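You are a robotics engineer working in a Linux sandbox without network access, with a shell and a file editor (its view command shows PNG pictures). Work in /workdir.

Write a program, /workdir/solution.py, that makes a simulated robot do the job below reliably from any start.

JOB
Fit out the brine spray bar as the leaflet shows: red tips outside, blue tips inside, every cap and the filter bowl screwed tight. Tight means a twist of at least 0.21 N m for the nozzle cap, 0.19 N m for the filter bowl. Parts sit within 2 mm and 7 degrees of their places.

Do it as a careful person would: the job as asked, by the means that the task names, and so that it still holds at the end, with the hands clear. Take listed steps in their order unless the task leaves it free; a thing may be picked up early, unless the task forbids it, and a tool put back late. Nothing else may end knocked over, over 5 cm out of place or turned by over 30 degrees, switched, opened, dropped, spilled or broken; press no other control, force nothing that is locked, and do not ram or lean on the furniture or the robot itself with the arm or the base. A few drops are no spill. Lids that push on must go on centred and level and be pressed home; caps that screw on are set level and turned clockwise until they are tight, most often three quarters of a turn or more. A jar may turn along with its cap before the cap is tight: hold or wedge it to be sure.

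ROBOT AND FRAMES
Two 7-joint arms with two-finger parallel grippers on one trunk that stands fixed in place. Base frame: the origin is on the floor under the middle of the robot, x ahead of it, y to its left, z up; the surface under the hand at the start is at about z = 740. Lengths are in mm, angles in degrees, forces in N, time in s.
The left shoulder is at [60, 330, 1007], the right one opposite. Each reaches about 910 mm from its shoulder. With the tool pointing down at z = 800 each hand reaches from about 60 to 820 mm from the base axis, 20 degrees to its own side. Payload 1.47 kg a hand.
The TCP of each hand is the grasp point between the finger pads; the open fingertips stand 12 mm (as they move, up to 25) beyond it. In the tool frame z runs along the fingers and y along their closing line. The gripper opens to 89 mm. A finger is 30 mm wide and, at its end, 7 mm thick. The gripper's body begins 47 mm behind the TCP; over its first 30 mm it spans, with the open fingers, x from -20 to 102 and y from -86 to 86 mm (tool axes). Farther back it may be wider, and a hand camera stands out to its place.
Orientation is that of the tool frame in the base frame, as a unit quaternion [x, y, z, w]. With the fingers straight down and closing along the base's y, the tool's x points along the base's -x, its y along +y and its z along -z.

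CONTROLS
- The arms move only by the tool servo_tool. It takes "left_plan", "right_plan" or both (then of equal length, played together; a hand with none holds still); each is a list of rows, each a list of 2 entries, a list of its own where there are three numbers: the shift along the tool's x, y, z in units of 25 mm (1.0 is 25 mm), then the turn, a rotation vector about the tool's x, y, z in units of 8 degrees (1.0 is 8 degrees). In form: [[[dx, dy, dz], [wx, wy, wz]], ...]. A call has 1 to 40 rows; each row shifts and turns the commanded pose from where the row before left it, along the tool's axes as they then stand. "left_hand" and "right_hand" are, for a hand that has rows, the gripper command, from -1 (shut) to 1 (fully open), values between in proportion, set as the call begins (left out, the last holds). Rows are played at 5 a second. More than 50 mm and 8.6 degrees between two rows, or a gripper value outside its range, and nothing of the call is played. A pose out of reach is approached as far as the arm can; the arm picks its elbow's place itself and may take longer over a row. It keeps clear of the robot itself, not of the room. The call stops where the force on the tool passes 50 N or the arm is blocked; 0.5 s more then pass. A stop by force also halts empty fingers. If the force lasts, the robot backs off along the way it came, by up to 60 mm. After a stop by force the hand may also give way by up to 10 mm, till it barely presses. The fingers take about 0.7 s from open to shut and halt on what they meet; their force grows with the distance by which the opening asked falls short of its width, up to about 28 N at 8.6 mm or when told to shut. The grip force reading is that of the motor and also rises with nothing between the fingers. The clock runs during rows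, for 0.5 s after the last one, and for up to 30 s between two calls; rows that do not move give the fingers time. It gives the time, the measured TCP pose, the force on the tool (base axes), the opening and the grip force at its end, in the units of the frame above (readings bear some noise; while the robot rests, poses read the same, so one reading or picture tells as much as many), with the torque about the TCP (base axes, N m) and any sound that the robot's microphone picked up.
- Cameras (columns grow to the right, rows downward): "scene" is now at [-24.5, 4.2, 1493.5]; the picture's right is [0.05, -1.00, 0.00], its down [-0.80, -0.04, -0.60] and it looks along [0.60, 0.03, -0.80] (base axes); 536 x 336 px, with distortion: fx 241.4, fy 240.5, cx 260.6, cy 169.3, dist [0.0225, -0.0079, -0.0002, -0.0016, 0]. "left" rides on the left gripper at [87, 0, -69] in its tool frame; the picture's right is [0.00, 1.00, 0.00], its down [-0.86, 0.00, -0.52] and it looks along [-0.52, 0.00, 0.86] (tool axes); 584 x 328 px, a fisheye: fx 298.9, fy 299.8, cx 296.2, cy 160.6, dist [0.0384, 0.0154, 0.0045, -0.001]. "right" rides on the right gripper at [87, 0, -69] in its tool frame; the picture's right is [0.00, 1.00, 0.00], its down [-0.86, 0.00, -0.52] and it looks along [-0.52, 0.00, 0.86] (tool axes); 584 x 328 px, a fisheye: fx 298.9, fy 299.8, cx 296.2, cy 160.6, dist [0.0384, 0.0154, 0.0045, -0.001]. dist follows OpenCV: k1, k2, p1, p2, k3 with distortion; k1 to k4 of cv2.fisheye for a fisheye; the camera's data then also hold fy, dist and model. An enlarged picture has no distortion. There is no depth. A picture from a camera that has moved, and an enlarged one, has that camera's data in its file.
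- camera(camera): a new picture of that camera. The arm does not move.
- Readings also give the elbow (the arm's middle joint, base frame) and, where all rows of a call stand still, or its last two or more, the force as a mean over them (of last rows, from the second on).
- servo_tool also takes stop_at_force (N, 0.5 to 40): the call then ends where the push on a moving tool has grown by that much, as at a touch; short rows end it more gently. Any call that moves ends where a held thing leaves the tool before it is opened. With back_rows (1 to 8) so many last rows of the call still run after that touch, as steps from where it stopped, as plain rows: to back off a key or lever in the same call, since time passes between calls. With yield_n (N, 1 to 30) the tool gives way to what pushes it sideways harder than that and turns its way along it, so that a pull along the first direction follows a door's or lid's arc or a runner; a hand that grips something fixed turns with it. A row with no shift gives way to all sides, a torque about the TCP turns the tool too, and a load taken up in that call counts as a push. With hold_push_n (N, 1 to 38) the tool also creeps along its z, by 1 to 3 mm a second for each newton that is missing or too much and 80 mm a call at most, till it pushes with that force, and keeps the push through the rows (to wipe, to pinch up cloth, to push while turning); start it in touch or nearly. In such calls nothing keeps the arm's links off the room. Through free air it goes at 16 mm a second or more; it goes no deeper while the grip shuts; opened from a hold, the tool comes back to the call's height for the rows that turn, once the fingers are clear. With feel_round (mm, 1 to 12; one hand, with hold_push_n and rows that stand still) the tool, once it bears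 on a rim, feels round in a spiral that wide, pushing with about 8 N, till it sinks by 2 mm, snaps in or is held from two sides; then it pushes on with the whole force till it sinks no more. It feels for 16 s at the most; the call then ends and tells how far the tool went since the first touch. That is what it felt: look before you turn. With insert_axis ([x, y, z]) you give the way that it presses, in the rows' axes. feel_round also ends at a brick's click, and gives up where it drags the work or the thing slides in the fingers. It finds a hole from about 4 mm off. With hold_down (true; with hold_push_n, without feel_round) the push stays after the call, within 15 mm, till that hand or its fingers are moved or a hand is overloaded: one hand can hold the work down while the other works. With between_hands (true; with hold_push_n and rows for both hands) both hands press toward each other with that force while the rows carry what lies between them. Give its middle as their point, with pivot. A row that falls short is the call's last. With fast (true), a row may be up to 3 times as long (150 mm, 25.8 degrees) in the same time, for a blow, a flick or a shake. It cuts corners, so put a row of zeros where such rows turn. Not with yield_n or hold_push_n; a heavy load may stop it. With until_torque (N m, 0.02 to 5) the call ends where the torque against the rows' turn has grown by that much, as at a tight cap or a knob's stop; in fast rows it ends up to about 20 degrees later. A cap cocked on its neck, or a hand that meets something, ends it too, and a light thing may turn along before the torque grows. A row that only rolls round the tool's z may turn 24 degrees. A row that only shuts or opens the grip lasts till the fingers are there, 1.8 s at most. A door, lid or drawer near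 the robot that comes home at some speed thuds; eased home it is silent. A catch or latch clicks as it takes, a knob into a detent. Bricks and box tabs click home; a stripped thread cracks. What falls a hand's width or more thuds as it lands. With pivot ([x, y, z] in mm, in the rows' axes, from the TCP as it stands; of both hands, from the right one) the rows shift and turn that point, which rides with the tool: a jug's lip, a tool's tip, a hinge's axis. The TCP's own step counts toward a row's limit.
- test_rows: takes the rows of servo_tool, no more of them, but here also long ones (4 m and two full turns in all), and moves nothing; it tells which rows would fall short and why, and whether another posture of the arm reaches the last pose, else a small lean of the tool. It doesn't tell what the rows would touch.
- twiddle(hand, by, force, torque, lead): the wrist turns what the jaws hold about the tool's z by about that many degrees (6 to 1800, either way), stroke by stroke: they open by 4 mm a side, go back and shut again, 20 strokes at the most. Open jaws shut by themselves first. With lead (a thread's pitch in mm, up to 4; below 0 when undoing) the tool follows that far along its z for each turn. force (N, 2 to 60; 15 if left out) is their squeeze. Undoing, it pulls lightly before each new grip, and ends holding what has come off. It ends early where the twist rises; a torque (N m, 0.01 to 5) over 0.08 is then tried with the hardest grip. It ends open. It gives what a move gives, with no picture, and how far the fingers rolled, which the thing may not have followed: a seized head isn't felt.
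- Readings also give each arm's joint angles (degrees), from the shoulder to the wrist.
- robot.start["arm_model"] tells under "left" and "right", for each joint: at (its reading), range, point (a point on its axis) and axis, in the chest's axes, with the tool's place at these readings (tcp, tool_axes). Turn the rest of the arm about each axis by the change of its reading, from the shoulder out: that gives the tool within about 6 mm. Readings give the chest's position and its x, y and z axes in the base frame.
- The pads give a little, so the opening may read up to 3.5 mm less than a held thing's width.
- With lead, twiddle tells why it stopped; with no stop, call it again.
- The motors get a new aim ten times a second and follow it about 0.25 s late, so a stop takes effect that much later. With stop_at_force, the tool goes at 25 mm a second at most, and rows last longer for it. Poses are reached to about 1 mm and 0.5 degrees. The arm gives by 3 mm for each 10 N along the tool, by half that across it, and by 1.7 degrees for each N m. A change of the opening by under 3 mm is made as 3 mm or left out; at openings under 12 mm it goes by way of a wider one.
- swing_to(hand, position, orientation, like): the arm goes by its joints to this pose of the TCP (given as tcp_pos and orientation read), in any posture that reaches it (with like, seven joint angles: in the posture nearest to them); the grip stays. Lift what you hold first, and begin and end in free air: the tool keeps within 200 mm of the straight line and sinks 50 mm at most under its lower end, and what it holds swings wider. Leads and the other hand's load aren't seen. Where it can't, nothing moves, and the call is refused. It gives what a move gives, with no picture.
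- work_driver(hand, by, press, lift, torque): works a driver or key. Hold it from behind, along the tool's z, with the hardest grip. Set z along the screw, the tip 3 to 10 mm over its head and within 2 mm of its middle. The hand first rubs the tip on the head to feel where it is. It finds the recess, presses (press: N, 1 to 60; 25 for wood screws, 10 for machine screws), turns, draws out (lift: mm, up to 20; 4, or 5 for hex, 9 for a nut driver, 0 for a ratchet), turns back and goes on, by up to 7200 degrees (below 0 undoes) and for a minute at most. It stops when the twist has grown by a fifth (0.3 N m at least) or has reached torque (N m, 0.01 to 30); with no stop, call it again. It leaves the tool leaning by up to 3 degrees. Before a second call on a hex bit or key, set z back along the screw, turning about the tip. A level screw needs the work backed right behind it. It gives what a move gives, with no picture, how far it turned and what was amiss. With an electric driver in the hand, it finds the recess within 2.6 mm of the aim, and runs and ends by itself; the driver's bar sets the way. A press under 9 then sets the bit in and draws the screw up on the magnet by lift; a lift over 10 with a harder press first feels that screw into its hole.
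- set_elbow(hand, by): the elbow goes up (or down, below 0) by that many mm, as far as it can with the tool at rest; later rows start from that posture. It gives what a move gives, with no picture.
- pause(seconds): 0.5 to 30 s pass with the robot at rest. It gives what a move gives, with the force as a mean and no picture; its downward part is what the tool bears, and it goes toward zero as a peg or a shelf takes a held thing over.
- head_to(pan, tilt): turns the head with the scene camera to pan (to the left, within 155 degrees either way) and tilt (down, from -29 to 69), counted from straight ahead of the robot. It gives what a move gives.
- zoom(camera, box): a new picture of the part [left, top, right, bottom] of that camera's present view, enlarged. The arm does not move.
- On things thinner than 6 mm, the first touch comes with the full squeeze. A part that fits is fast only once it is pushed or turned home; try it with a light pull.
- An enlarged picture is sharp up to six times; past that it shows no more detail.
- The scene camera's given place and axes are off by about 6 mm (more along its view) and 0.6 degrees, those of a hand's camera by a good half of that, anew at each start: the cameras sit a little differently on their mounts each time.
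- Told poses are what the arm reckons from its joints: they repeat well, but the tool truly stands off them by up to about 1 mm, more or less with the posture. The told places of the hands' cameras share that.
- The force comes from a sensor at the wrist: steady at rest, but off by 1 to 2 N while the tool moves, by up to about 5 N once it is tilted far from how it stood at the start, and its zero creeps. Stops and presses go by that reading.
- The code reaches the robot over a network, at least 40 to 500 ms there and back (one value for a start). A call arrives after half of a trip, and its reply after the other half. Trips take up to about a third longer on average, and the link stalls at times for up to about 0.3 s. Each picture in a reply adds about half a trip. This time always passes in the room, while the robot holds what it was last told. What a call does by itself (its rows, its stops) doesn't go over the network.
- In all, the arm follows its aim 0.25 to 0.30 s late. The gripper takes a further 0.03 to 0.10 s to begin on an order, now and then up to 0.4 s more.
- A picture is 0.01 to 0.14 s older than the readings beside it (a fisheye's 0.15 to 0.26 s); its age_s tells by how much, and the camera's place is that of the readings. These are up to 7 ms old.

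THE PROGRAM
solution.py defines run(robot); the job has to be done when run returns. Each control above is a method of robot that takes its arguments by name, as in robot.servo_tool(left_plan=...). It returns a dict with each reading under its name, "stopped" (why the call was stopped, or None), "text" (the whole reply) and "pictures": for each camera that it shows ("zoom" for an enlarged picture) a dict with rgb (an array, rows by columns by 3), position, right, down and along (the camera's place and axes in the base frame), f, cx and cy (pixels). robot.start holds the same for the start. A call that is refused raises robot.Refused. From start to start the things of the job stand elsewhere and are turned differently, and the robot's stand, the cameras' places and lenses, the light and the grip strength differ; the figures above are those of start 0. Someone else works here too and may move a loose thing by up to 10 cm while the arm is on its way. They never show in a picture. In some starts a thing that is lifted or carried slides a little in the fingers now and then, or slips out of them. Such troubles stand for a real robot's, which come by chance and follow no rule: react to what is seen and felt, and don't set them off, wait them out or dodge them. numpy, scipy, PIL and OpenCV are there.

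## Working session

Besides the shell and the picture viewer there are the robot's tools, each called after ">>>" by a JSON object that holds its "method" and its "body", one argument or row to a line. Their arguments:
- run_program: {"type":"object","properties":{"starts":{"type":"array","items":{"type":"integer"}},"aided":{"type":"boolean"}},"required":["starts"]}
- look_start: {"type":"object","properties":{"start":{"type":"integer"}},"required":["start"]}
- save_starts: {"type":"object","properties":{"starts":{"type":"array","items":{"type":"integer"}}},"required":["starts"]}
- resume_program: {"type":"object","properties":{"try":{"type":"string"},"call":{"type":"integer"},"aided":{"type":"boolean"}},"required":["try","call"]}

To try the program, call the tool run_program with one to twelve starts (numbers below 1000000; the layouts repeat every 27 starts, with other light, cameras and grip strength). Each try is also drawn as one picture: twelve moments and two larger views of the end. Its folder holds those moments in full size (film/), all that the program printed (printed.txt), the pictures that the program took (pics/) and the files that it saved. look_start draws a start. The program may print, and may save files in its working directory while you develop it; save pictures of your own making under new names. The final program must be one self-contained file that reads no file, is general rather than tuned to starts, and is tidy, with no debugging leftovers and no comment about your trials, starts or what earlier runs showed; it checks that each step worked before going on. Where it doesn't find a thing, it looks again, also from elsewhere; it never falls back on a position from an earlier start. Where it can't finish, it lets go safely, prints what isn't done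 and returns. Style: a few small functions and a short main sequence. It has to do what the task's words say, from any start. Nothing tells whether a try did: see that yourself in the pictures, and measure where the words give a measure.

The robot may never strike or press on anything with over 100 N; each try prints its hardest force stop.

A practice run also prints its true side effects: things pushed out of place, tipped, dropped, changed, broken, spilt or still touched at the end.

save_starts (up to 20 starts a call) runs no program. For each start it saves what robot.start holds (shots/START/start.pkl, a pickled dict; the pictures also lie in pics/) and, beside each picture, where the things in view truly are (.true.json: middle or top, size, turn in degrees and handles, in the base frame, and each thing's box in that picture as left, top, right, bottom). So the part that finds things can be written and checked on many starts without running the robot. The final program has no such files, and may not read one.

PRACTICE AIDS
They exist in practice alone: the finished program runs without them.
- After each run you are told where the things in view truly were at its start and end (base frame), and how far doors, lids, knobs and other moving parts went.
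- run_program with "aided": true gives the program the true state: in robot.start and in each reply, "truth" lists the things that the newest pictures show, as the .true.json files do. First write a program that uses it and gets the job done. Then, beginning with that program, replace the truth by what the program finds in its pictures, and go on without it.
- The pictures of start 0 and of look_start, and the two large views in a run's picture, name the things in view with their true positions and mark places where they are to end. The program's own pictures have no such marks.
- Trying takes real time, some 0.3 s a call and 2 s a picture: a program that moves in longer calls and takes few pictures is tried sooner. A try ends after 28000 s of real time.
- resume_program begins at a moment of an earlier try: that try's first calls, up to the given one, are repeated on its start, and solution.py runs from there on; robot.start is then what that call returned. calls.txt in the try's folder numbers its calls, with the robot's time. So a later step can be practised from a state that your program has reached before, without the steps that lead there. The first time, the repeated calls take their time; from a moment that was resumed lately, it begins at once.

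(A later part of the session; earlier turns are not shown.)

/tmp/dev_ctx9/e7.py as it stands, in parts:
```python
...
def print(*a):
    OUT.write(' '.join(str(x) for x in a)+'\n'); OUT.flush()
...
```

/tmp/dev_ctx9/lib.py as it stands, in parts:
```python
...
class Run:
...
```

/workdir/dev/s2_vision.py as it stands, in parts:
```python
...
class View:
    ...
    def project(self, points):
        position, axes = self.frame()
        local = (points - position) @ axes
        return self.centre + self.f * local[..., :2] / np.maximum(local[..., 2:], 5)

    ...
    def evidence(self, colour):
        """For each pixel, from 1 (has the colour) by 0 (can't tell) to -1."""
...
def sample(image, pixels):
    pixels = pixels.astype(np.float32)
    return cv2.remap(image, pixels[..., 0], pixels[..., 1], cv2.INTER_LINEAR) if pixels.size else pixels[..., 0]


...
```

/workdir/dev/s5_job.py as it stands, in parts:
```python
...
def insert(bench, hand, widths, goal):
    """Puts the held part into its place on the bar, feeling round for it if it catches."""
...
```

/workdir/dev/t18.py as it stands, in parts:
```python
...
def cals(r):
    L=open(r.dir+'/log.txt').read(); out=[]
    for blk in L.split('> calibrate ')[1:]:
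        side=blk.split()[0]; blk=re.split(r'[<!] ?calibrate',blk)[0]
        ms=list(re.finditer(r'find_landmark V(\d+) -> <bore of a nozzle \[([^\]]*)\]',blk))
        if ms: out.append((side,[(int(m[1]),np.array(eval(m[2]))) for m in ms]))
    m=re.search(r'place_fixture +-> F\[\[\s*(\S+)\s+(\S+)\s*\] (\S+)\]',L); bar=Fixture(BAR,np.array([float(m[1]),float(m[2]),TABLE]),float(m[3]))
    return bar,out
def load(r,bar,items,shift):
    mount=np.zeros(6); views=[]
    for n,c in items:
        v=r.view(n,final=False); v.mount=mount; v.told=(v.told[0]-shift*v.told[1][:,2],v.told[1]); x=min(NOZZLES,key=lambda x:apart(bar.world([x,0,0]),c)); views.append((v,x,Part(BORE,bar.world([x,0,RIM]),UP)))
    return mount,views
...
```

```bash
cd /workdir && cat dev/s5_job.py
```

```text
# ---------------------------------------------------------------- finding things

def survey(bench, middle, yaw, number):
    """Wide views from four stations along a line; each number gives other viewpoints."""
    views = []
    for along in (-340, -115, 115, 340):
        point = middle + heading(yaw) * along * (1, 0.8, 1.2)[number % 3]
        hand = min(bench.hands, key=lambda hand: apart(hand.shoulder, point))
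        azimuth = hand.azimuth(point)
        station = raised(hand.shoulder + heading(azimuth) * np.clip(apart(hand.shoulder, point), 300, 610), HIGH)
        bench.travel(hand, np.append(station, [azimuth + 180 + hand.sign * (90, 0, 140, -90)[number % 4], 0, 0]))
        hand.grip(0)
        views.append(hand.look())
    return views


def find_bar(bench):
    """Surveys one stretch of the table after another until the bar shows."""
    views = []
    for number, (distance, aside) in enumerate(((560, 0), (560, 25), (560, -25), (400, 0), (700, 0))):
        middle = raised(distance * heading(bench.ahead + aside), TABLE)
        views += survey(bench, middle, bench.ahead + aside - 90, number + 2)
        bench.bar = place_fixture(views, BAR, BAR_MARKS, middle, 600, np.arange(0, 360, 3))
        if bench.bar:
            return
    raise Trouble('the spray bar was not found')


def take_stock(bench, look=True):
    """Finds the leaflet, the block and the loose parts."""
    middle = bench.bar.world([150, 0, 0])
    if look:
        bench.views = bench.views[-4:] + survey(bench, middle, bench.bar.yaw, bench.surveys)
        bench.surveys += 1
    views, across = bench.views[-4:], bearing(middle) - 90 + np.arange(-60, 61, 3)
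    bench.leaflet = place_fixture(views, LEAFLET, LEAFLET_MARKS, middle, 450, across) or bench.leaflet
    bench.block = place_fixture(views, BLOCK, BLOCK_MARKS, middle, 450, np.arange(0, 180, 3)) or bench.block
    for view in views:
        bench.notice(view)


def search(bench, kind, place):
    """Goes over the table closely, outward from a place on the bar, until a part of a kind shows."""
    points = bench.bar.world(list(product(range(-200, 551, 150), (55, -70, -200), [0])))
    for point in sorted(points, key=lambda point: apart(point, bench.bar.world([place or 0, -70, 0]))):
        if any(part.kind is kind for part in bench.loose):
            return
        hand = min(bench.hands, key=lambda hand: apart(hand.shoulder, point))
        wanted = bench.bar.yaw + 180 * bench.surveys
        yaw = min(hand.yaws(point, wanted), key=lambda yaw: abs(wrapped(yaw - wanted)))
        bench.travel(hand, np.append(point + 150 * UP, [yaw, 0, 0]))
        bench.notice(hand.look(point, 115))


def sight_landmarks(bench, hand, marks):
    """Views landmarks from all sides and two heights."""
    sightings, count = [], max(3, 7 // len(marks))
    hand.grip(45)
    for number, mark in enumerate(marks):
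        top, yaws = mark.at(mark.kind.length), hand.azimuth(mark.middle) + np.linspace(55, 305, count)
        for yaw in sorted(yaws, key=lambda yaw: abs(yaw - hand.aim[3])):
            aside, height = ((0, 36), (40, 80), (0, 36), (0, 36), (-40, 80))[len(sightings) % 5]
            pose = hand.within_reach(np.append(top + UP * height + heading(yaw + 90) * aside, [yaw, 0, 0]), 6)
            if hand.strain(pose) + crowding(bench.columns(), pose, (45,)) < 8:
                bench.travel(hand, pose)
                hand.feel(pose)
                view = hand.look(top, 32)
                found = find_landmark(view, mark)
                if found.score > 0.6:
                    sightings.append((view, number, found, mark.middle[2]))
    return sightings


def calibrate(bench, hand):
    """Finds how a hand's camera sits, and where the nozzles in its reach are. Failing those, it looks at a part."""
    def in_reach(point):
        return apart(point, hand.shoulder) < 728

    places = [x for x in NOZZLES if in_reach(bench.bar.world([x, 0, 0]))]
    parts = sorted((p for p in bench.loose if p.tilt < 1 and p.kind.rights and in_reach(p.middle)),
                   key=lambda part: apart(part.middle, hand.shoulder))
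    marks = [Part(BORE, bench.bar.world([x, 0, RIM]), UP) for x in places] or parts[:1]
    hand.mount[:], hand.seats = 0, {}
    if marks:
        found = adjust(hand.mount, sight_landmarks(bench, hand, marks))
        hand.seats = {x: raised(found[number], TABLE) for number, x in enumerate(places) if number in found}


def get_ready(bench):
    """Finds everything on the table, and measures the cameras and the bar."""
    find_bar(bench)
    for _ in range(3):
        take_stock(bench)
        if bench.leaflet and bench.block:
            break
    for hand in bench.hands[::-1]:
        calibrate(bench, hand)
    seats = [seat for hand in bench.hands for seat in hand.seats.items()]
    if len(dict(seats)) < 3:
        raise Trouble('the nozzles were not found')
    direction, origin = np.polyfit(*zip(*seats), 1)
    bench.bar, bench.loose = Fixture(BAR, origin, bearing(direction)), []
    take_stock(bench, look=False)


def look_at(bench, hand, pose, part):
    """Looks at a part again from over a pose."""
    bench.travel(hand, np.append(pose[:4], [0, np.clip(pose[5], -15, 25)]))
    bench.notice(hand.look(part.middle, 115))
    near = [other for other in bench.loose
            if other.kind is part.kind and apart(other.middle, part.middle) < 15 + part.kind.radius]
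    if not near:
        raise Trouble(f'the {part.kind.name} is no longer where it was')
    return min(near, key=lambda other: apart(other.middle, part.middle))


# ---------------------------------------------------------------- handling parts

def lift(hand):
    """Draws the held part straight up. What is caught is let go."""
    if hand.feel(shifted(hand.aim, 30 * UP), force=15):
        name = hand.held.kind.name
        let_go(hand, hand.width + 10)
        raise Trouble(f'the {name} is caught')


def let_go(hand, width):
    hand.held = None
    hand.grip(width)
    hand.move(shifted(hand.aim, 25 * UP), step=10)


def reach_for(bench, grasp):
    """Brings the open fingers down round a part, to just over the pose of a grasp."""
    hand, along_fingers = grasp.hand, spun(grasp.pose[4] * heading(grasp.pose[3])) @ UP
    hand.grip(grasp.widths[0])
    bench.travel(hand, grasp.pose)
    bench.loose.remove(grasp.part)
    bench.misses.append(grasp.pose)
    if any(hand.feel(shifted(grasp.pose, height * along_fingers)) for height in (40, 4)):
        raise Trouble(f'the fingers met something on the way to the {grasp.part.kind.name}')


def take(bench, grasp):
    """Picks up a part, checking just before the fingers shut that it is between them."""
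    hand, kind = grasp.hand, grasp.part.kind
    reach_for(bench, grasp)
    view = hand.look(grasp.part.middle, 15 + kind.length * 0.6)
    part = refine(view, grasp.part, (2, 2, 0.1), (0.2, 0.2, 5), spans=(4, 2, 1, 0.5))
    if part.score < 0.6 and likeness(view, part, view.evidence(kind.colour)) < 0.2:
        if not grasp.blind:
            raise Trouble(f'the {kind.name} is not between the fingers')
        part = grasp.part
    by_size = refine(view, part, (1, 1, 1), (0.1, 0.1, 0.1), spans=(0.8, 0.5))
    if by_size.score > 0.85 and part.tilt < 1 and kind is not BOWL:
        hand.mount[:3] += (part.middle - by_size.middle) @ view.frame()[1]
    hand.settle(shifted(grasp.pose, part.middle - grasp.part.middle))
    hand.grip(0)
    if not grasp.widths[1] - 3.5 < hand.width < grasp.widths[0] - 2:
        let_go(hand, grasp.widths[0])
        raise Trouble(f'the fingers did not shut on the {kind.name}')
    hand.hold(part)
    if abs(hand.held.axis[1]) < 0.5:
        hand.held.middle[1], hand.held.axis = 0, unit(hand.held.axis * [1, 0, 1])
    columns, hull = bench.columns(), hand.carried(hand.pose).hull()
    escapes = [distance * direction for distance in (0, 3, 6, 10) for direction in heading(np.arange(0, 360, 30))]
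    escape = max(escapes, key=lambda shift: min(clearance(columns, hull + shift), 2))
    hand.feel(shifted(hand.aim, escape + 2 * UP), 2)
    lift(hand)
    bench.misses.pop()


def drag(bench, grasp, goal):
    """Pinches a part and draws it over the table into the open."""
    hand, shift = grasp.hand, goal.spot - grasp.part.middle
    reach_for(bench, grasp)
    hand.settle(grasp.pose)
    hand.grip(0)
    hand.feel(shifted(hand.aim, shift + UP), 3, 12)
    let_go(hand, max(grasp.widths[0], hand.width + 8))
    look_at(bench, hand, hand.aim, replace(grasp.part, middle=goal.spot))


def examine_load(hand):
    """Measures how the part sits in the fingers. It may have slid along them or swung between them."""
    def merit(fit):
        change = np.linalg.norm(fit.middle - part.middle) / 25 + 0.1 * (fit.axis @ part.axis < 0.999)
        return fit.score + 2 * likeness(view, fit, view.evidence(fit.kind.colour)) - change

    axes, part = tool_axes(hand.pose), hand.carried(hand.pose)
    view = hand.look(part.middle, 15 + part.kind.length * 0.6)
    found = refine(view, part, (1, 1, 0.05), (1, 0.1, 0.1), axes)
    if found.score < 0.75 or np.linalg.norm(found.middle - part.middle) > 1.2:
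        guesses = [replace(part, middle=part.middle - slid * UP) for slid in (0, 4, 8, 12)]
        found = max((refine(view, guess, (1.5, 0.5, 3), (1, sway, 1), axes, (span, 2, 1, 0.5, 0.5))
                     for guess in guesses for sway, span in ((0.5, 3), (20, 6))), key=merit)
    if found.score > 0.55:
        hand.hold(found)


def hover(bench, hand, widths, goal):
    """Carries the held part to over a goal. Gives the pose that has it there."""
    for last in (False, True):
        cost, pose = setting(hand, hand.held, widths, goal, bench.columns())
        if cost == np.inf:
            raise Trouble(f'there is no room to set the {hand.held.kind.name} down')
        bench.travel(hand, pose)
        if last:
            return pose
        examine_load(hand)


def set_down(bench, hand, widths, goal):
    """Puts the held part on the table."""
    pose = hover(bench, hand, widths, goal)
    bench.notice(hand.look(goal.spot, 115))
    if gaps(bench.columns(), goal.spot[None]).min() < 22:
        raise Trouble(f'something is in the way of the {hand.held.kind.name}')
    if not hand.feel(shifted(pose, 6 * UP)):
        hand.feel(shifted(pose, -4 * UP), 1.5)
    part = hand.carried(hand.pose)
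    let_go(hand, widths[0])
    bench.loose.append(part)
    look_at(bench, hand, pose, part)


def put_away(bench, hand):
    """Lowers whatever a hand still holds onto a free spot, as upright as it can."""
    width, lean, columns = round(hand.width) + 12, np.clip(righting(hand.held), -30, 30), bench.columns()
    poses = [np.array([*spot + 35 * UP, yaw, 0, lean])
             for spot, _ in bench.free_spots()[:60] for yaw in hand.yaws(spot, 0)[::6]]
    pose = min(poses, key=lambda pose: hand.strain(pose) + crowding(columns, pose, (width,)))
    bench.travel(hand, pose)
    hand.feel(shifted(pose, -12 * UP), 2.5)
    let_go(hand, width)


def insert(bench, hand, widths, goal):
    """Puts the held part into its place on the bar, feeling round for it if it catches."""
    kind = hand.held.kind
    for _ in range(3):
        pose = hover(bench, hand, widths, goal)
        over, deep_enough = shifted(pose, UP * (kind.mouth + 3 - kind.seat)), pose[2] + (kind.mouth - kind.seat) / 2
        if not (hand.feel(shifted(over, 4 * UP)) or hand.settle(over)):
            if hand.feel(shifted(pose, -2 * UP), 1.5, 6) and (kind is not BOWL or hand.pose[2] > pose[2] + 1.2):
                hand.move(hold_push_n=8, feel_round=3, insert_axis=list(-tool_axes(hand.pose)[2]))
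            if hand.pose[2] < deep_enough:
                return let_go(hand, widths[0])
        lift(hand)
    raise Trouble(f'the {kind.name} does not go into its place')


def inspect(bench, hand, kind, place, *heights):
    """Tells whether a part sits in its place with its foot at one of some heights. One that sits askew is loose."""
    def seen(part):
        alike = likeness(view, part, view.evidence(kind.colour))
        return alike > 0.25 and alike + part.score > 1

    seat, lowest = bench.seat(hand, place), 0 if kind.pitch else TABLE + kind.mouth - 1
    expected = [standing(kind, seat + UP * height) for height in heights]
    bench.loose = [part for part in bench.loose if not (part.aloft and apart(part.middle, seat) < 20)]
    for again in (False, True):
        if again or apart(hand.aim[:3], seat) > 40:
            yaws = hand.azimuth(seat) + np.array([90, 210]) + 30 * (bench.surveys % 3)
            yaw = max(yaws, key=lambda yaw: abs(yaw - hand.aim[3]))
            bench.travel(hand, np.append(expected[0].at(kind.length + 35), [yaw, 0, 0]))
        view = hand.look(expected[0].middle, 20 + kind.length * 0.6)
        for part in expected:
            found = refine(view, part, (0.4, 0.4, 3), (4, 4, 4), lowest=lowest)
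            if seen(found) and found.tilt < 5.5 and -4 < found.middle[2] - part.middle[2] < kind.proud:
                return True
    found = refine(view, expected[0], (2, 2, 4), (12, 12, 12), spans=(8, 4, 2, 1, 0.5, 0.5), lowest=lowest)
    if seen(found) and apart(found.middle, seat) < 20:
        bench.loose.append(found)
    return False


def screw(bench, kind, place):
    """Turns a cap or the bowl clockwise, stroke by stroke, until it is tight."""
    def grasp(hand, wrist, turned):
        part = standing(kind, bench.seat(hand, place) + UP * max(kind.seat - kind.pitch * turned / 360, kind.home))
        return grasp_at(hand, part, hand.azimuth(part.middle) + wrist, (0, 0), kind.screw_hold, 0, 5)

    def stroke(start, end, turned, turn, limit):
        """Turns the wrist with the fingers shut, until the twist reaches a limit at most. Gives the twist."""
        hand.go(grasp(hand, start, turned).pose)
        zero = hand.twist
        hand.grip(0)
        stopped = hand.move(grasp(hand, end, turned + start - end).pose, turn=turn, rest=0, until_torque=limit)
        twist = limit if stopped else hand.twist - zero
        hand.grip(first.widths[0])
        return twist

    hand = bench.fitter(place)
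    first = grasp(hand, 310, 0)
    hand.grip(first.widths[0])
    bench.travel(hand, first.pose)
    if hand.feel(first.pose):
        raise Trouble(f'the fingers met something on the way to the {kind.name}')
    for turned in range(0, 2600, 260):
        snug = stroke(310, 50, turned, 7.5, 0.17) >= 0.17
        if snug and all(stroke(200, 160, turned + 130, 3, 0.33) > 0.225 for _ in range(2)):
            hand.move(shifted(hand.aim, 32 * UP), step=10)
            if inspect(bench, hand, kind, place, kind.home):
                return True
            break
    raise Trouble(f'the {kind.name} is not screwed home')


# ---------------------------------------------------------------- the job

# The bowl is stood up before the screen is fitted, which would be in the way of that.
STEPS = ([('fit', STRAINER, x) for x in NOZZLES]
         + [('fit', RED_TIP, x) for x in NOZZLES[::3]]
         + [('fit', BLUE_TIP, x) for x in NOZZLES[1:3]]
         + [(verb, CAP, x) for x in NOZZLES for verb in ('fit', 'tighten')]
         + [('stand up', BOWL, None), ('fit', SCREEN, HEAD), ('fit', BOWL, HEAD), ('tighten', BOWL, HEAD)])


def choose_move(bench, parts, place):
    """The grasp and goal for the first of some parts that can be taken.

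    Failing that, a neighbour is moved out of the way, or a part is drawn into the open.
    """
    neighbours = [other for other in bench.loose if any(0 < apart(other.middle, part.middle) < 70 for part in parts)]
    moves = chain((choose_grasp(bench, part, place) for part in parts),
                  (choose_grasp(bench, other, None) for other in neighbours),
                  (choose_drag(bench, part) for part in parts if not part.aloft))
    for move in filter(None, moves):
        return move
    raise Trouble(f'no way was found to take the {parts[0].kind.name}')


def advance(bench, kind, place):
    """Takes a part of a kind one move nearer to its place. Tells whether it is there."""
    search(bench, kind, place)
    parts = sorted((part for part in bench.loose if part.kind is kind),
                   key=lambda part: (not part.aloft, part.score < 0.6, part.middle @ heading(bench.bar.yaw)))
    if not parts:
        raise Trouble(f'no {kind.name} was found')
    if place is None and parts[0].tilt < 1:
        return True
    grasp, goal = choose_move(bench, parts, place)
    if not grasp.part.aloft:
        grasp.hand.grip(grasp.widths[0] + 20)
        part = look_at(bench, grasp.hand, grasp.pose, grasp.part)
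        grasp, goal = choose_move(bench, [part], place if part.kind is kind else None)
    if grasp.held is None:
        return drag(bench, grasp, goal)
    take(bench, grasp)
    if goal.place is None:
        return set_down(bench, grasp.hand, grasp.widths, goal)
    insert(bench, grasp.hand, grasp.widths, goal)
    if not inspect(bench, grasp.hand, kind, place, kind.seat if kind.pitch else kind.home):
        raise Trouble(f'the {kind.name} does not sit in its place')
    return True


def work(bench, step):
    """Makes one move on a step, and ticks the step off if that ends it."""
    verb, kind, place = step
    if (screw if verb == 'tighten' else advance)(bench, kind, place):
        bench.done.add(step)


def withdraw(bench, hand):
    """Empties a hand and takes it clear of the work."""
    if hand.held:
        put_away(bench, hand)
    if not hand.parked:
        bench.park(hand)


def recover(bench, step):
    """Empties the hands after a mishap in a step, and looks anew at the uncovered parts on the bar and at the table."""
    for hand in sorted(bench.hands, key=lambda hand: hand.parked):
        withdraw(bench, hand)
    covered = {place for verb, _, place in bench.done if verb == 'tighten'}
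    for verb, kind, place in [other for other in STEPS[::-1] if other in bench.done | {step}]:
        if verb == 'fit' and place not in covered:
            hand, heights = bench.fitter(place), (kind.seat, kind.home) if kind.pitch else (kind.home,)
            hand.grip(45)
            sits = inspect(bench, hand, kind, place, *heights)
            (bench.done.add if sits else bench.done.discard)((verb, kind, place))
            if sits or any(part.aloft and apart(part.middle, bench.seat(hand, place)) < 20 for part in bench.loose):
                covered.add(place)
    take_stock(bench)


def attempt(times, action, bench, *arguments):
    """Tells whether an action went without mishap, in so many tries at most."""
    for _ in range(times):
        try:
            action(bench, *arguments)
            return True
        except (Trouble, bench.robot.Refused, ValueError, cv2.error) as trouble:
            print(f'Mishap: {trouble}.')
    return False


def run(robot):
    bench = Bench(robot)
    able = attempt(4, get_ready, bench)
    while (due := [step for step in STEPS if step not in bench.done]) and able and bench.tries[due[0]] < 16:
        able = attempt(1, work, bench, due[0]) or attempt(4, recover, bench, due[0])
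        bench.tries[due[0]] += 1
    for hand in sorted(bench.hands, key=lambda hand: hand.parked):
        attempt(3, withdraw, bench, hand)
    if due:
        print('Not done:', ', '.join(f'{verb} {kind.name}' for verb, kind, _ in due) + '.')
```

```bash
cd /workdir && cat dev/s3_hand.py && cat dev/lib.py && cat dev/ed.py
```

```text
# ---------------------------------------------------------------- the hands
# A pose is x, y, z, yaw, roll and lean. Without roll and lean the fingers point down; lean raises the camera.

HIGH = TABLE + 310   # the height at which a hand is over everything on the table
OPEN = 89.0          # between the open fingers
REACH = 646.0        # from the shoulder to the wrist


def tool_axes(pose):
    return Rotation.from_euler('ZXY', pose[3:] + [0, 0, 180], degrees=True).as_matrix()


def shifted(pose, shift):
    return np.append(pose[:3] + shift, pose[3:])


def fingertip(width):
    """How far the fingertips stand beyond the TCP."""
    return np.sqrt(55 ** 2 - (width / 2 - 9) ** 2) - 29.9


def hand_boxes(width):
    """The fingers, the gripper's body, the camera and the wrist, in the tool's axes."""
    tip, inner = fingertip(width), width / 2
    finger = (15, 7.5, 38, 0), (9, 14, 38, 9), (16, 22, 55, 36), (16, 38, 75, 50), (9, 53, 95, 60)
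    return ([(-x, x, side * inner, side * (inner + y), tip - top, tip - bottom)
             for x, y, top, bottom in finger for side in (-1, 1)]
            + [(-21, 21, -50, 50, -75, -47), (-40, 40, -52, 52, -160, -72), (-57, 104, -25, 25, -115, -73),
               (70, 104, -20, 20, -90, -47), (-45, 45, -45, 45, -290, -160)])


@lru_cache(maxsize=None)
def hand_points(width):
    """Points on the hand's surface, dense at the fingers."""
    clouds = []
    for number, box in enumerate(hand_boxes(width)):
        gap = 5 if number < 4 else 10 if box[5] > -50 else 18
        lines = [np.linspace(a, b, int(abs(b - a) / gap) + 2) for a, b in zip(box[::2], box[1::2])]
        grid = np.stack(np.meshgrid(*lines), -1).reshape(-1, 3)
        clouds.append(grid[((grid == box[::2]) | (grid == box[1::2])).any(1)])
    return np.vstack(clouds)


def rows_along(poses):
    """The rows of servo_tool that lead from each pose to the next."""
    frames = [tool_axes(pose) for pose in poses]
    return [[((b - a)[:3] @ frame / 25).tolist(),
             (Rotation.from_matrix(frame.T @ after).as_rotvec(degrees=True) / 8).tolist()]
            for a, b, frame, after in zip(poses, poses[1:], frames, frames[1:])]


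class Hand:
    """One arm with its gripper and camera, the part that it holds, and the nozzles' seats as it has measured them."""

    def __init__(self, robot, side):
        start = robot.start
        self.robot, self.side, self.sign = robot, side, 1 if side == 'left' else -1
        self.shoulder = start['chest position'] + start['arm_model'][side]['point'][0] @ np.array(start['chest axes'])
        self.rest = raised(self.shoulder + 330 * heading(start['head pan, tilt'][0] + 55 * self.sign), HIGH)
        self.mount, self.held, self.seats, self.parked = np.zeros(6), None, {}, False
        self.read(start)
        camera, axes = start['pictures'][side], tool_axes(self.pose)
        self.eye = (camera['position'] - self.pose[:3]) @ axes
        self.eye_axes = np.array([camera[name] for name in ('right', 'down', 'along')]) @ axes
        self.f, self.centre = camera['f'], np.array([camera['cx'], camera['cy']])
        self.size = np.array(camera['rgb'].shape[1::-1])

    def read(self, reply, aim=None):
        """Takes in the readings. The commanded pose is kept, since the arm stops a little short of it."""
        position = np.array(reply[self.side + '_tcp_pos'])
        angles = Rotation.from_quat(reply[self.side + '_orientation']).as_euler('ZXY', degrees=True) - [0, 0, 180]
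        self.joints = reply[self.side + '_joint angles']
        near = np.array([self.azimuth(position) + 180 + self.sign * self.joints[6], 0, 0])
        self.pose = np.append(position, near + wrapped(angles - near))
        play = np.repeat([0.8, 0.25], 3) * (not reply.get('stopped'))
        self.aim = self.pose if aim is None else np.clip(aim, self.pose - play, self.pose + play)
        self.width, self.twist = reply[self.side + '_width'], reply[self.side + '_torque'][2]

    def azimuth(self, point):
        return bearing(point[:3] - self.shoulder)

    def yaws(self, point, along):
        """The yaws that the wrist can take over a point, in steps from a direction."""
        return along + np.round(self.azimuth(point) - along, -1) + np.arange(20, 341, 10)

    def stretch(self, pose):
        """How far the wrist is from the shoulder, and how far it is rolled."""
        x, y, z = (pose[:3] - self.shoulder) @ tool_axes(pose) - [0, 0, 247]
        return np.hypot(np.hypot(x, y) - 76, z), abs(np.degrees(np.arctan2(y, x)))

    def strain(self, pose):
        """Zero within easy reach, growing toward the arm's limits and infinite beyond them."""
        stretch, roll = self.stretch(pose)
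        if not 130 < stretch < REACH or roll > 161:
            return np.inf
        across = -self.sign * self.azimuth(pose)
        return max(stretch - 605, 230 - stretch, 0) / 15 + max(roll - 130, 0) / 30 + max(across - 40, 0) / 2

    def strain_over(self, point):
        return self.strain(np.array([*point[:2], TABLE + 110, self.azimuth(point) + 180, 0, 0]))

    def within_reach(self, pose, spare=0):
        """Draws a pose in that would straighten the arm, since the elbow does not come back from there."""
        return shifted(pose, -heading(self.azimuth(pose)) * max(self.stretch(pose)[0] + spare - REACH, 0))

    def route(self, poses, step=45.0, turn=7.5):
        """Poses in even steps through the given ones, on arcs round the shoulder."""
        way = [poses[0]]
        for a, b in zip(poses, poses[1:]):
            angles = self.azimuth(a), self.azimuth(b)
            radii = apart(a[:3], self.shoulder), apart(b[:3], self.shoulder)
            length = np.linalg.norm([np.radians(angles[1] - angles[0]) * max(radii), radii[1] - radii[0], (b - a)[2]])
            count = int(max(length / step, np.linalg.norm((b - a)[3:]) / turn)) + 1
            steps = np.linspace([*angles[:1], *radii[:1], *a[2:]], [*angles[1:], *radii[1:], *b[2:]], count + 1)
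            way += [np.append((self.shoulder + heading(s[0]) * s[1])[:2], s[2:]) for s in steps[1:]]
        return way

    def can_follow(self, poses):
        rows = rows_along(self.route([self.aim, *poses], 200, 40))[:40]
        try:
            return 'hand would fall short' not in self.robot.test_rows(**{self.side + '_plan': rows})['text']
        except self.robot.Refused:
            return False

    def move(self, *poses, step=45.0, turn=7.5, rest=2, **options):
        """Goes through poses. Tells whether it was stopped."""
        way = [self.aim, *map(self.within_reach, self.route([self.aim, *poses], step, turn)[1:])]
        rows = rows_along(way + [way[-1]] * rest)
        for first in range(0, len(rows), 40):
            reply = self.robot.servo_tool(**{self.side + '_plan': rows[first:first + 40]}, **options)
            if reply['stopped']:
                break
        self.read(reply, way[-1])
        self.parked = False
        if self.held and self.width < self.held.kind.thinnest - 4:
            name, self.held = self.held.kind.name, None
            raise Trouble(f'the {name} slipped out of the fingers')
        return bool(reply['stopped'])

    def go(self, *poses):
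        """Goes through free air."""
        if self.move(*poses) or np.linalg.norm(self.pose - self.within_reach(poses[-1])) > 10:
            if self.joints[5] < 0:
                self.move(shifted(self.aim, 60 * UP))
                self.unfold()
            raise Trouble(f'the {self.side} hand did not get to where it was sent')

    def unfold(self):
        """Swings the arm to its rest in the plain posture, for when the shoulder or the wrist has wound round."""
        azimuth = self.azimuth(self.rest)
        turn = Rotation.from_matrix(tool_axes(np.append(self.rest, [azimuth + 180, 0, 0])))
        self.read(self.robot.swing_to(hand=self.side, position=self.rest.tolist(), orientation=turn.as_quat().tolist(),
                                      like=[-self.sign * azimuth, -34, 0, 130, 0, 80, 0]))

    def feel(self, pose, step=5.0, force=4):
        """Goes gently toward a pose. Tells whether it touched something."""
        return self.move(pose, step=step, rest=0, stop_at_force=force)

    def settle(self, pose):
        """Comes down on a pose exactly. The joints move in notches, so the readings on the way are averaged."""
        for count in range(1, 5):
            if self.feel(shifted(pose, (4 - count) * UP)):
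                return True
            self.aim = self.aim + (self.pose - self.aim) / count

    def raise_elbow(self):
        """Undoes the twist that the forearm gathers as the elbow sinks."""
        if abs(self.joints[4]) > 30:
            self.read(self.robot.set_elbow(hand=self.side, by=200), self.aim)

    def grip(self, width):
        self.move(**{self.side + '_hand': 2 * min(width / OPEN, 1) - 1})

    def carried(self, pose):
        """The held part as it stands with the hand at a pose."""
        return self.held.moved(tool_axes(pose), pose[:3])

    def hold(self, part):
        axes = tool_axes(self.pose)
        self.held = part.moved(axes.T, -self.pose[:3] @ axes)

    def look(self, point=None, radius=None):
        """An enlarged picture of a radius round a point, or else a wide one."""
        axes, middle, half = tool_axes(self.pose), self.centre, 210
        if point is not None:
            x, y, z = self.eye_axes @ ((point - self.pose[:3]) @ axes - self.eye)
            middle = middle + self.f * np.arctan2(np.hypot(x, y), z) * unit(np.array([x, y]) + 1e-9)
            half = np.clip(self.f * np.arctan(radius / np.linalg.norm([x, y, z])), 50, 160)
            middle = np.clip(middle, half, self.size - half)
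        box = np.clip([middle - half, middle + half], 0, self.size).astype(int).ravel().tolist()
        picture = self.robot.zoom(camera=self.side, box=box)['pictures']['zoom']
        place = self.pose[:3] + self.eye_axes @ self.eye @ [picture[name] for name in ('right', 'down', 'along')]
        fingers = corners(hand_boxes(self.width)[:11]) @ axes.T + self.pose[:3]
        return View(dict(picture, position=place), self.mount, fingers)

import sys,pickle,glob,json,time
sys.path.insert(0,'/workdir'); sys.path.insert(0,'/workdir/dev')
from montage import montage
for _f in sorted(glob.glob('/workdir/dev/s[0-9]_*.py')): exec(compile(open(_f).read(),_f,'exec'))
np.set_printoptions(suppress=True,linewidth=200,precision=2)
def bgr(v,g=.7): return (255*(v.rgb[:,:,::-1]/255)**g).astype(np.uint8).copy()
def draw_part(im,v,p,col=(255,0,255)):
    pts,n=outline(v,p)
    for u in v.project(pts): cv2.circle(im,tuple(np.rint(u*16).astype(int)),14,col,-1,cv2.LINE_AA,4)
def draw_fix(im,v,f,col=(0,0,255)):
    for c in f.world(corners(f.boxes)):
        u=(np.clip(v.project(c),-3000,3000)*16).astype(np.int32); cv2.polylines(im,[cv2.convexHull(u)],True,col,1,cv2.LINE_AA,4)
def load_pic(png):
    p=json.load(open(png[:-4]+'.json')); p['rgb']=cv2.imread(png)[:,:,::-1].copy(); return p
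def zooms(run):
    log=pickle.load(open(run+'/log.pkl','rb'))
    return [dict(r['pictures']['zoom'],tag=r.get('tag'),rd=r.get('readings'),truth=r.get('truth')) for n,k,r in log if n=='zoom']
_x3=np.load('/workdir/dev/x3.npy')[6:].reshape(8,6)
_g=[(2.92,-.04,-.65),(4.07,.2,-1.63),(1.47,-.24,-.27),(1.49,-.05,-.79),(1.46,.35,-.97),(2.11,.91,-.74),(3.77,.1,-1.5),(2.88,.17,-.67)]
MOUNT={}
for _i,_k in enumerate([(s,h) for s in(0,7,11,5) for h in('left','right')]):
    MOUNT[_k]=_x3[_i].copy(); MOUNT[_k][:3]+=np.array(_g[_i])@np.array([[0,-.856,-.517],[1,0,0],[0,-.517,.856]])
NAMES={'tip strainer':STRAINER,'red spray tip':RED_TIP,'blue spray tip':BLUE_TIP,'nozzle cap':CAP,'filter screen':SCREEN,'filter bowl':BOWL}
KN={k.name:k for k in KINDS}
def unplain(x):
    if isinstance(x,tuple) and x and isinstance(x[0],str) and x[0]=='Part': return Part(KN[x[1]],x[2],x[3])
    if isinstance(x,tuple) and x and isinstance(x[0],str) and x[0]=='Fixture': return Fixture(BAR if len(x[1])>15 else BLOCK if len(x[1])==1 else LEAFLET,*x[2:])
    if isinstance(x,list): return [unplain(y) for y in x]
    if isinstance(x,dict): return {k:unplain(v) for k,v in x.items()}
    return x
class Run:
    def __init__(s,name):
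        s.dir=sorted(glob.glob(f'/workdir/runs/{name}'))[-1]; s.start=int(s.dir.split('start')[1]); d,s.vs=pickle.load(open(s.dir+'/state.pkl','rb')); s.dumps={k:unplain(v) for k,v in d.items()}; s.last=s.dumps[max(s.dumps)]
    def state(s,n): return s.dumps[max([k for k in s.dumps if k<=n] or [min(s.dumps)])]
    def view(s,n,final=True):
        F=sorted(glob.glob(f"{s.dir}/pics/*_zoom.png"),key=lambda f:int(f.split("/")[-1].split("_")[0])); p=load_pic(F[sorted(s.vs).index(n)+max(len(F)-len(s.vs),0)]); m,hid,*pos=s.vs[n]
        if pos: p['position']=pos[0]
        if final and not m.any():
            calls=open(s.dir+'/log.txt').read(); side=0 if np.linalg.norm(np.array(p['position'][:2])-[60,330])<np.linalg.norm(np.array(p['position'][:2])-[60,-330]) else 1
            m=s.last['hands'][side]['mount']
        v=View(p,m,hid); v.n=n; return v
    def solids(s,n):
        b=s.state(n); return [box for t in (b['bar'],b['block'],b['leaflet']) if t for box in t.world(corners(t.boxes))]+[p.hull() for p in b['fitted']]

_cf = cheapest_first
def cheapest_first(*a):
    for total, r in _cf(*a):
        if isinstance(r, tuple) and isinstance(r[0], Grasp): r[0].total = total
        yield total, r
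def sub(f,a,b):
    f={'1':'dev/s1_shapes.py','2':'dev/s2_vision.py','3':'dev/s3_hand.py','4':'dev/s4_plan.py','5':'dev/s5_job.py','t':'dev/tail.py'}.get(f,f)
    s=open(f).read(); assert s.count(a)==1,(f,a,s.count(a)); open(f,'w').write(s.replace(a,b))
def between(f,a,b,new):
    f={'1':'dev/s1_shapes.py','2':'dev/s2_vision.py','3':'dev/s3_hand.py','4':'dev/s4_plan.py','5':'dev/s5_job.py','t':'dev/tail.py'}.get(f,f)
    s=open(f).read(); assert s.count(a)==1,(f,a,s.count(a)); i=s.index(a); j=s.index(b,i+len(a)) if b else len(s); open(f,'w').write(s[:i]+new+s[j:])
```

```bash
cd /workdir && cat > /tmp/c2.py <<'EOF'
import sys; sys.path.insert(0,'dev')
from t18 import *
steps = np.arange(-130, 131) * 0.2
grid = np.stack(np.meshgrid(steps, steps, [0.0]), -1)[:, :, 0]
def tmpl(w,r2,k):
    d = np.linalg.norm(grid[70:-70, 70:-70], axis=2)
    ring = sum(a*(d-r) * np.exp(-0.5 * ((d-r) / w) ** 2) for r,a in ((8.08,1),(r2,k))); ring -= abs(ring) * ring.sum() / abs(ring).sum(); return (ring/abs(ring).sum()).astype(np.float32)
Rs=[tmpl(.3,10.7,0),tmpl(.3,10.7,.7)]
for g in sys.argv[2:]:
    for f in sorted(glob.glob(f'/workdir/runs/{g}')):
        r=Run(f.split('/')[-1]); bar,cs=cals(r)
        for side,items in dict(cs).items():
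            mount,views=load(r,bar,items,float(sys.argv[1])); sc=[]; ev=[v.evidence('shade') for v,_,_ in views]; ds=range(-28,25,4)
            for d in ds:
                mount[2]=d; ims=[sample(e,v.project(m.middle+grid)) for (v,_,m),e in zip(views,ev)]
                sc.append([np.mean([cv2.matchTemplate(i,R,cv2.TM_CCORR).max() for i in ims]) for R in Rs])
            for s_ in np.array(sc).T:
                print(r.start,side[0],f'{len(views):2d}',' '.join(f'{100*s/max(s_):3.0f}' for s in s_),'best',ds[np.argmax(s_)],f"last {r.last['hands'][side=='right']['mount'][2]:.1f}",flush=True)
EOF
export OMP_NUM_THREADS=1; time python3 /tmp/c2.py 0 '038_*'
```

```text
32 r 12  51  53  54  55  59  65  76 100 100  84  88  85  83  69 best 4 last 4.2
32 r 12  54  66  66  66  64  64  73  93 100  77  79  67  61  51 best 4 last 4.2
32 l  6  50  52  54  58  64  73  99 100  82  85  85  88  69  64 best 0 last -0.0
32 l  6  62  64  68  64  66  73  95 100  76  77  68  65  52  49 best 0 last -0.0
33 r 12  63  72  89 100  94  88  95  94  91  78  73  70  69  66 best -16 last -5.7
33 r 12  65  72  82 100  90  80  78  68  64  58  55  53  53  48 best -16 last -5.7
33 l  7  56  58  62  69  81  99 100  91  96  92  90  76  66  63 best -4 last -3.1
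33 l  7  72  72  68  74  80  94 100  84  84  72  66  56  52  50 best -4 last -3.1
34 r 12  61  69  87 100  90  82  88  84  81  70  64  62  58  55 best -16 last -4.9
34 r 12  61  69  79 100  88  73  73  63  58  51  48  47  45  42 best -16 last -4.9
34 l  6  51  55  61  70  94 100  82  74  74  81  76  60  63  62 best -8 last -5.5
34 l  6  62  60  62  73  90 100  76  68  62  62  54  47  47  46 best -8 last -5.5
36 r 12  52  53  55  59  66  85 100  88  82  86  82  78  66  61 best -4 last -1.6
36 r 12  63  62  63  60  66  76 100  88  74  72  62  57  50  46 best -4 last -1.6
36 l  6  50  54  57  63  84 100  87  73  74  81  81  66  67  64 best -8 last -4.1
36 l  6  60  62  59  65  77 100  87  70  68  63  57  50  48  47 best -8 last -4.1
39 r 12  44  47  50  52  56  60  73  96 100  84  85  84  83  68 best 4 last 5.8
39 r 12  50  59  64  65  63  62  73  90 100  77  77  68  61  54 best 4 last 5.8
40 r 12  54  53  53  56  61  68  83 100  98  88  96  90  82  69 best 0 last 3.3
40 r 12  60  69  66  68  67  71  80 100  96  80  81  69  61  54 best 0 last 3.3
40 l 12  43  45  48  52  55  61  75 100  98  80  81  87  87  73 best 0 last 2.5
40 l 12  50  55  58  63  62  64  74  99 100  74  70  68  58  53 best 4 last 2.5
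46 r 12  49  52  56  59  66  81 100  97  91  95  90  82  67  62 best -4 last -3.1
46 r 12  68  70  71  70  75  83 100  99  90  94  77  66  55  52 best -4 last -3.1
46 l 12  51  56  61  75  98 100  82  80  81  85  74  62  63  57 best -8 last -8.8
46 l 12  68  63  67  76  96 100  76  74  67  63  55  50  49  45 best -8 last -8.8
60 r 12  58  61  67  77  95 100  86  84  89  86  80  69  66  63 best -8 last -6.4
60 r 12  68  65  65  73  89 100  82  76  70  64  58  52  49  48 best -8 last -6.4
60 l  7  50  52  59  66  78  95 100  89  92  89  83  76  63  59 best -4 last -7.4
60 l  7  60  63  63  64  72  87 100  81  77  69  61  55  47  45 best -4 last -7.4
62 r  9  50  53  57  65  81 100  91  79  84  81  83  67  59  57 best -8 last -6.2
62 r  9  59  62  58  63  73 100  93  72  72  64  62  51  48  45 best -8 last -6.2
62 l  7  55  54  57  61  67  78  96  99  90 100  89  80  66  57 best 8 last 0.2
62 l  7  77  74  73  69  71  76  89 100  84  87  72  63  53  49 best 0 last 0.2
70 r  6  53  55  57  59  61  64  73  99 100  83  86  89  87  66 best 4 last 4.6
70 r  6  58  65  71  76  72  67  74  92 100  77  79  72  67  53 best 4 last 4.6
70 l  6  41  43  46  50  53  58  73 100  96  77  79  84  86  65 best 0 last 1.2
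70 l  6  52  57  62  66  66  64  75 100  99  78  78  72  65  57 best 0 last 1.2
real	0m16.305s
user	0m15.994s
sys	0m0.276s
```

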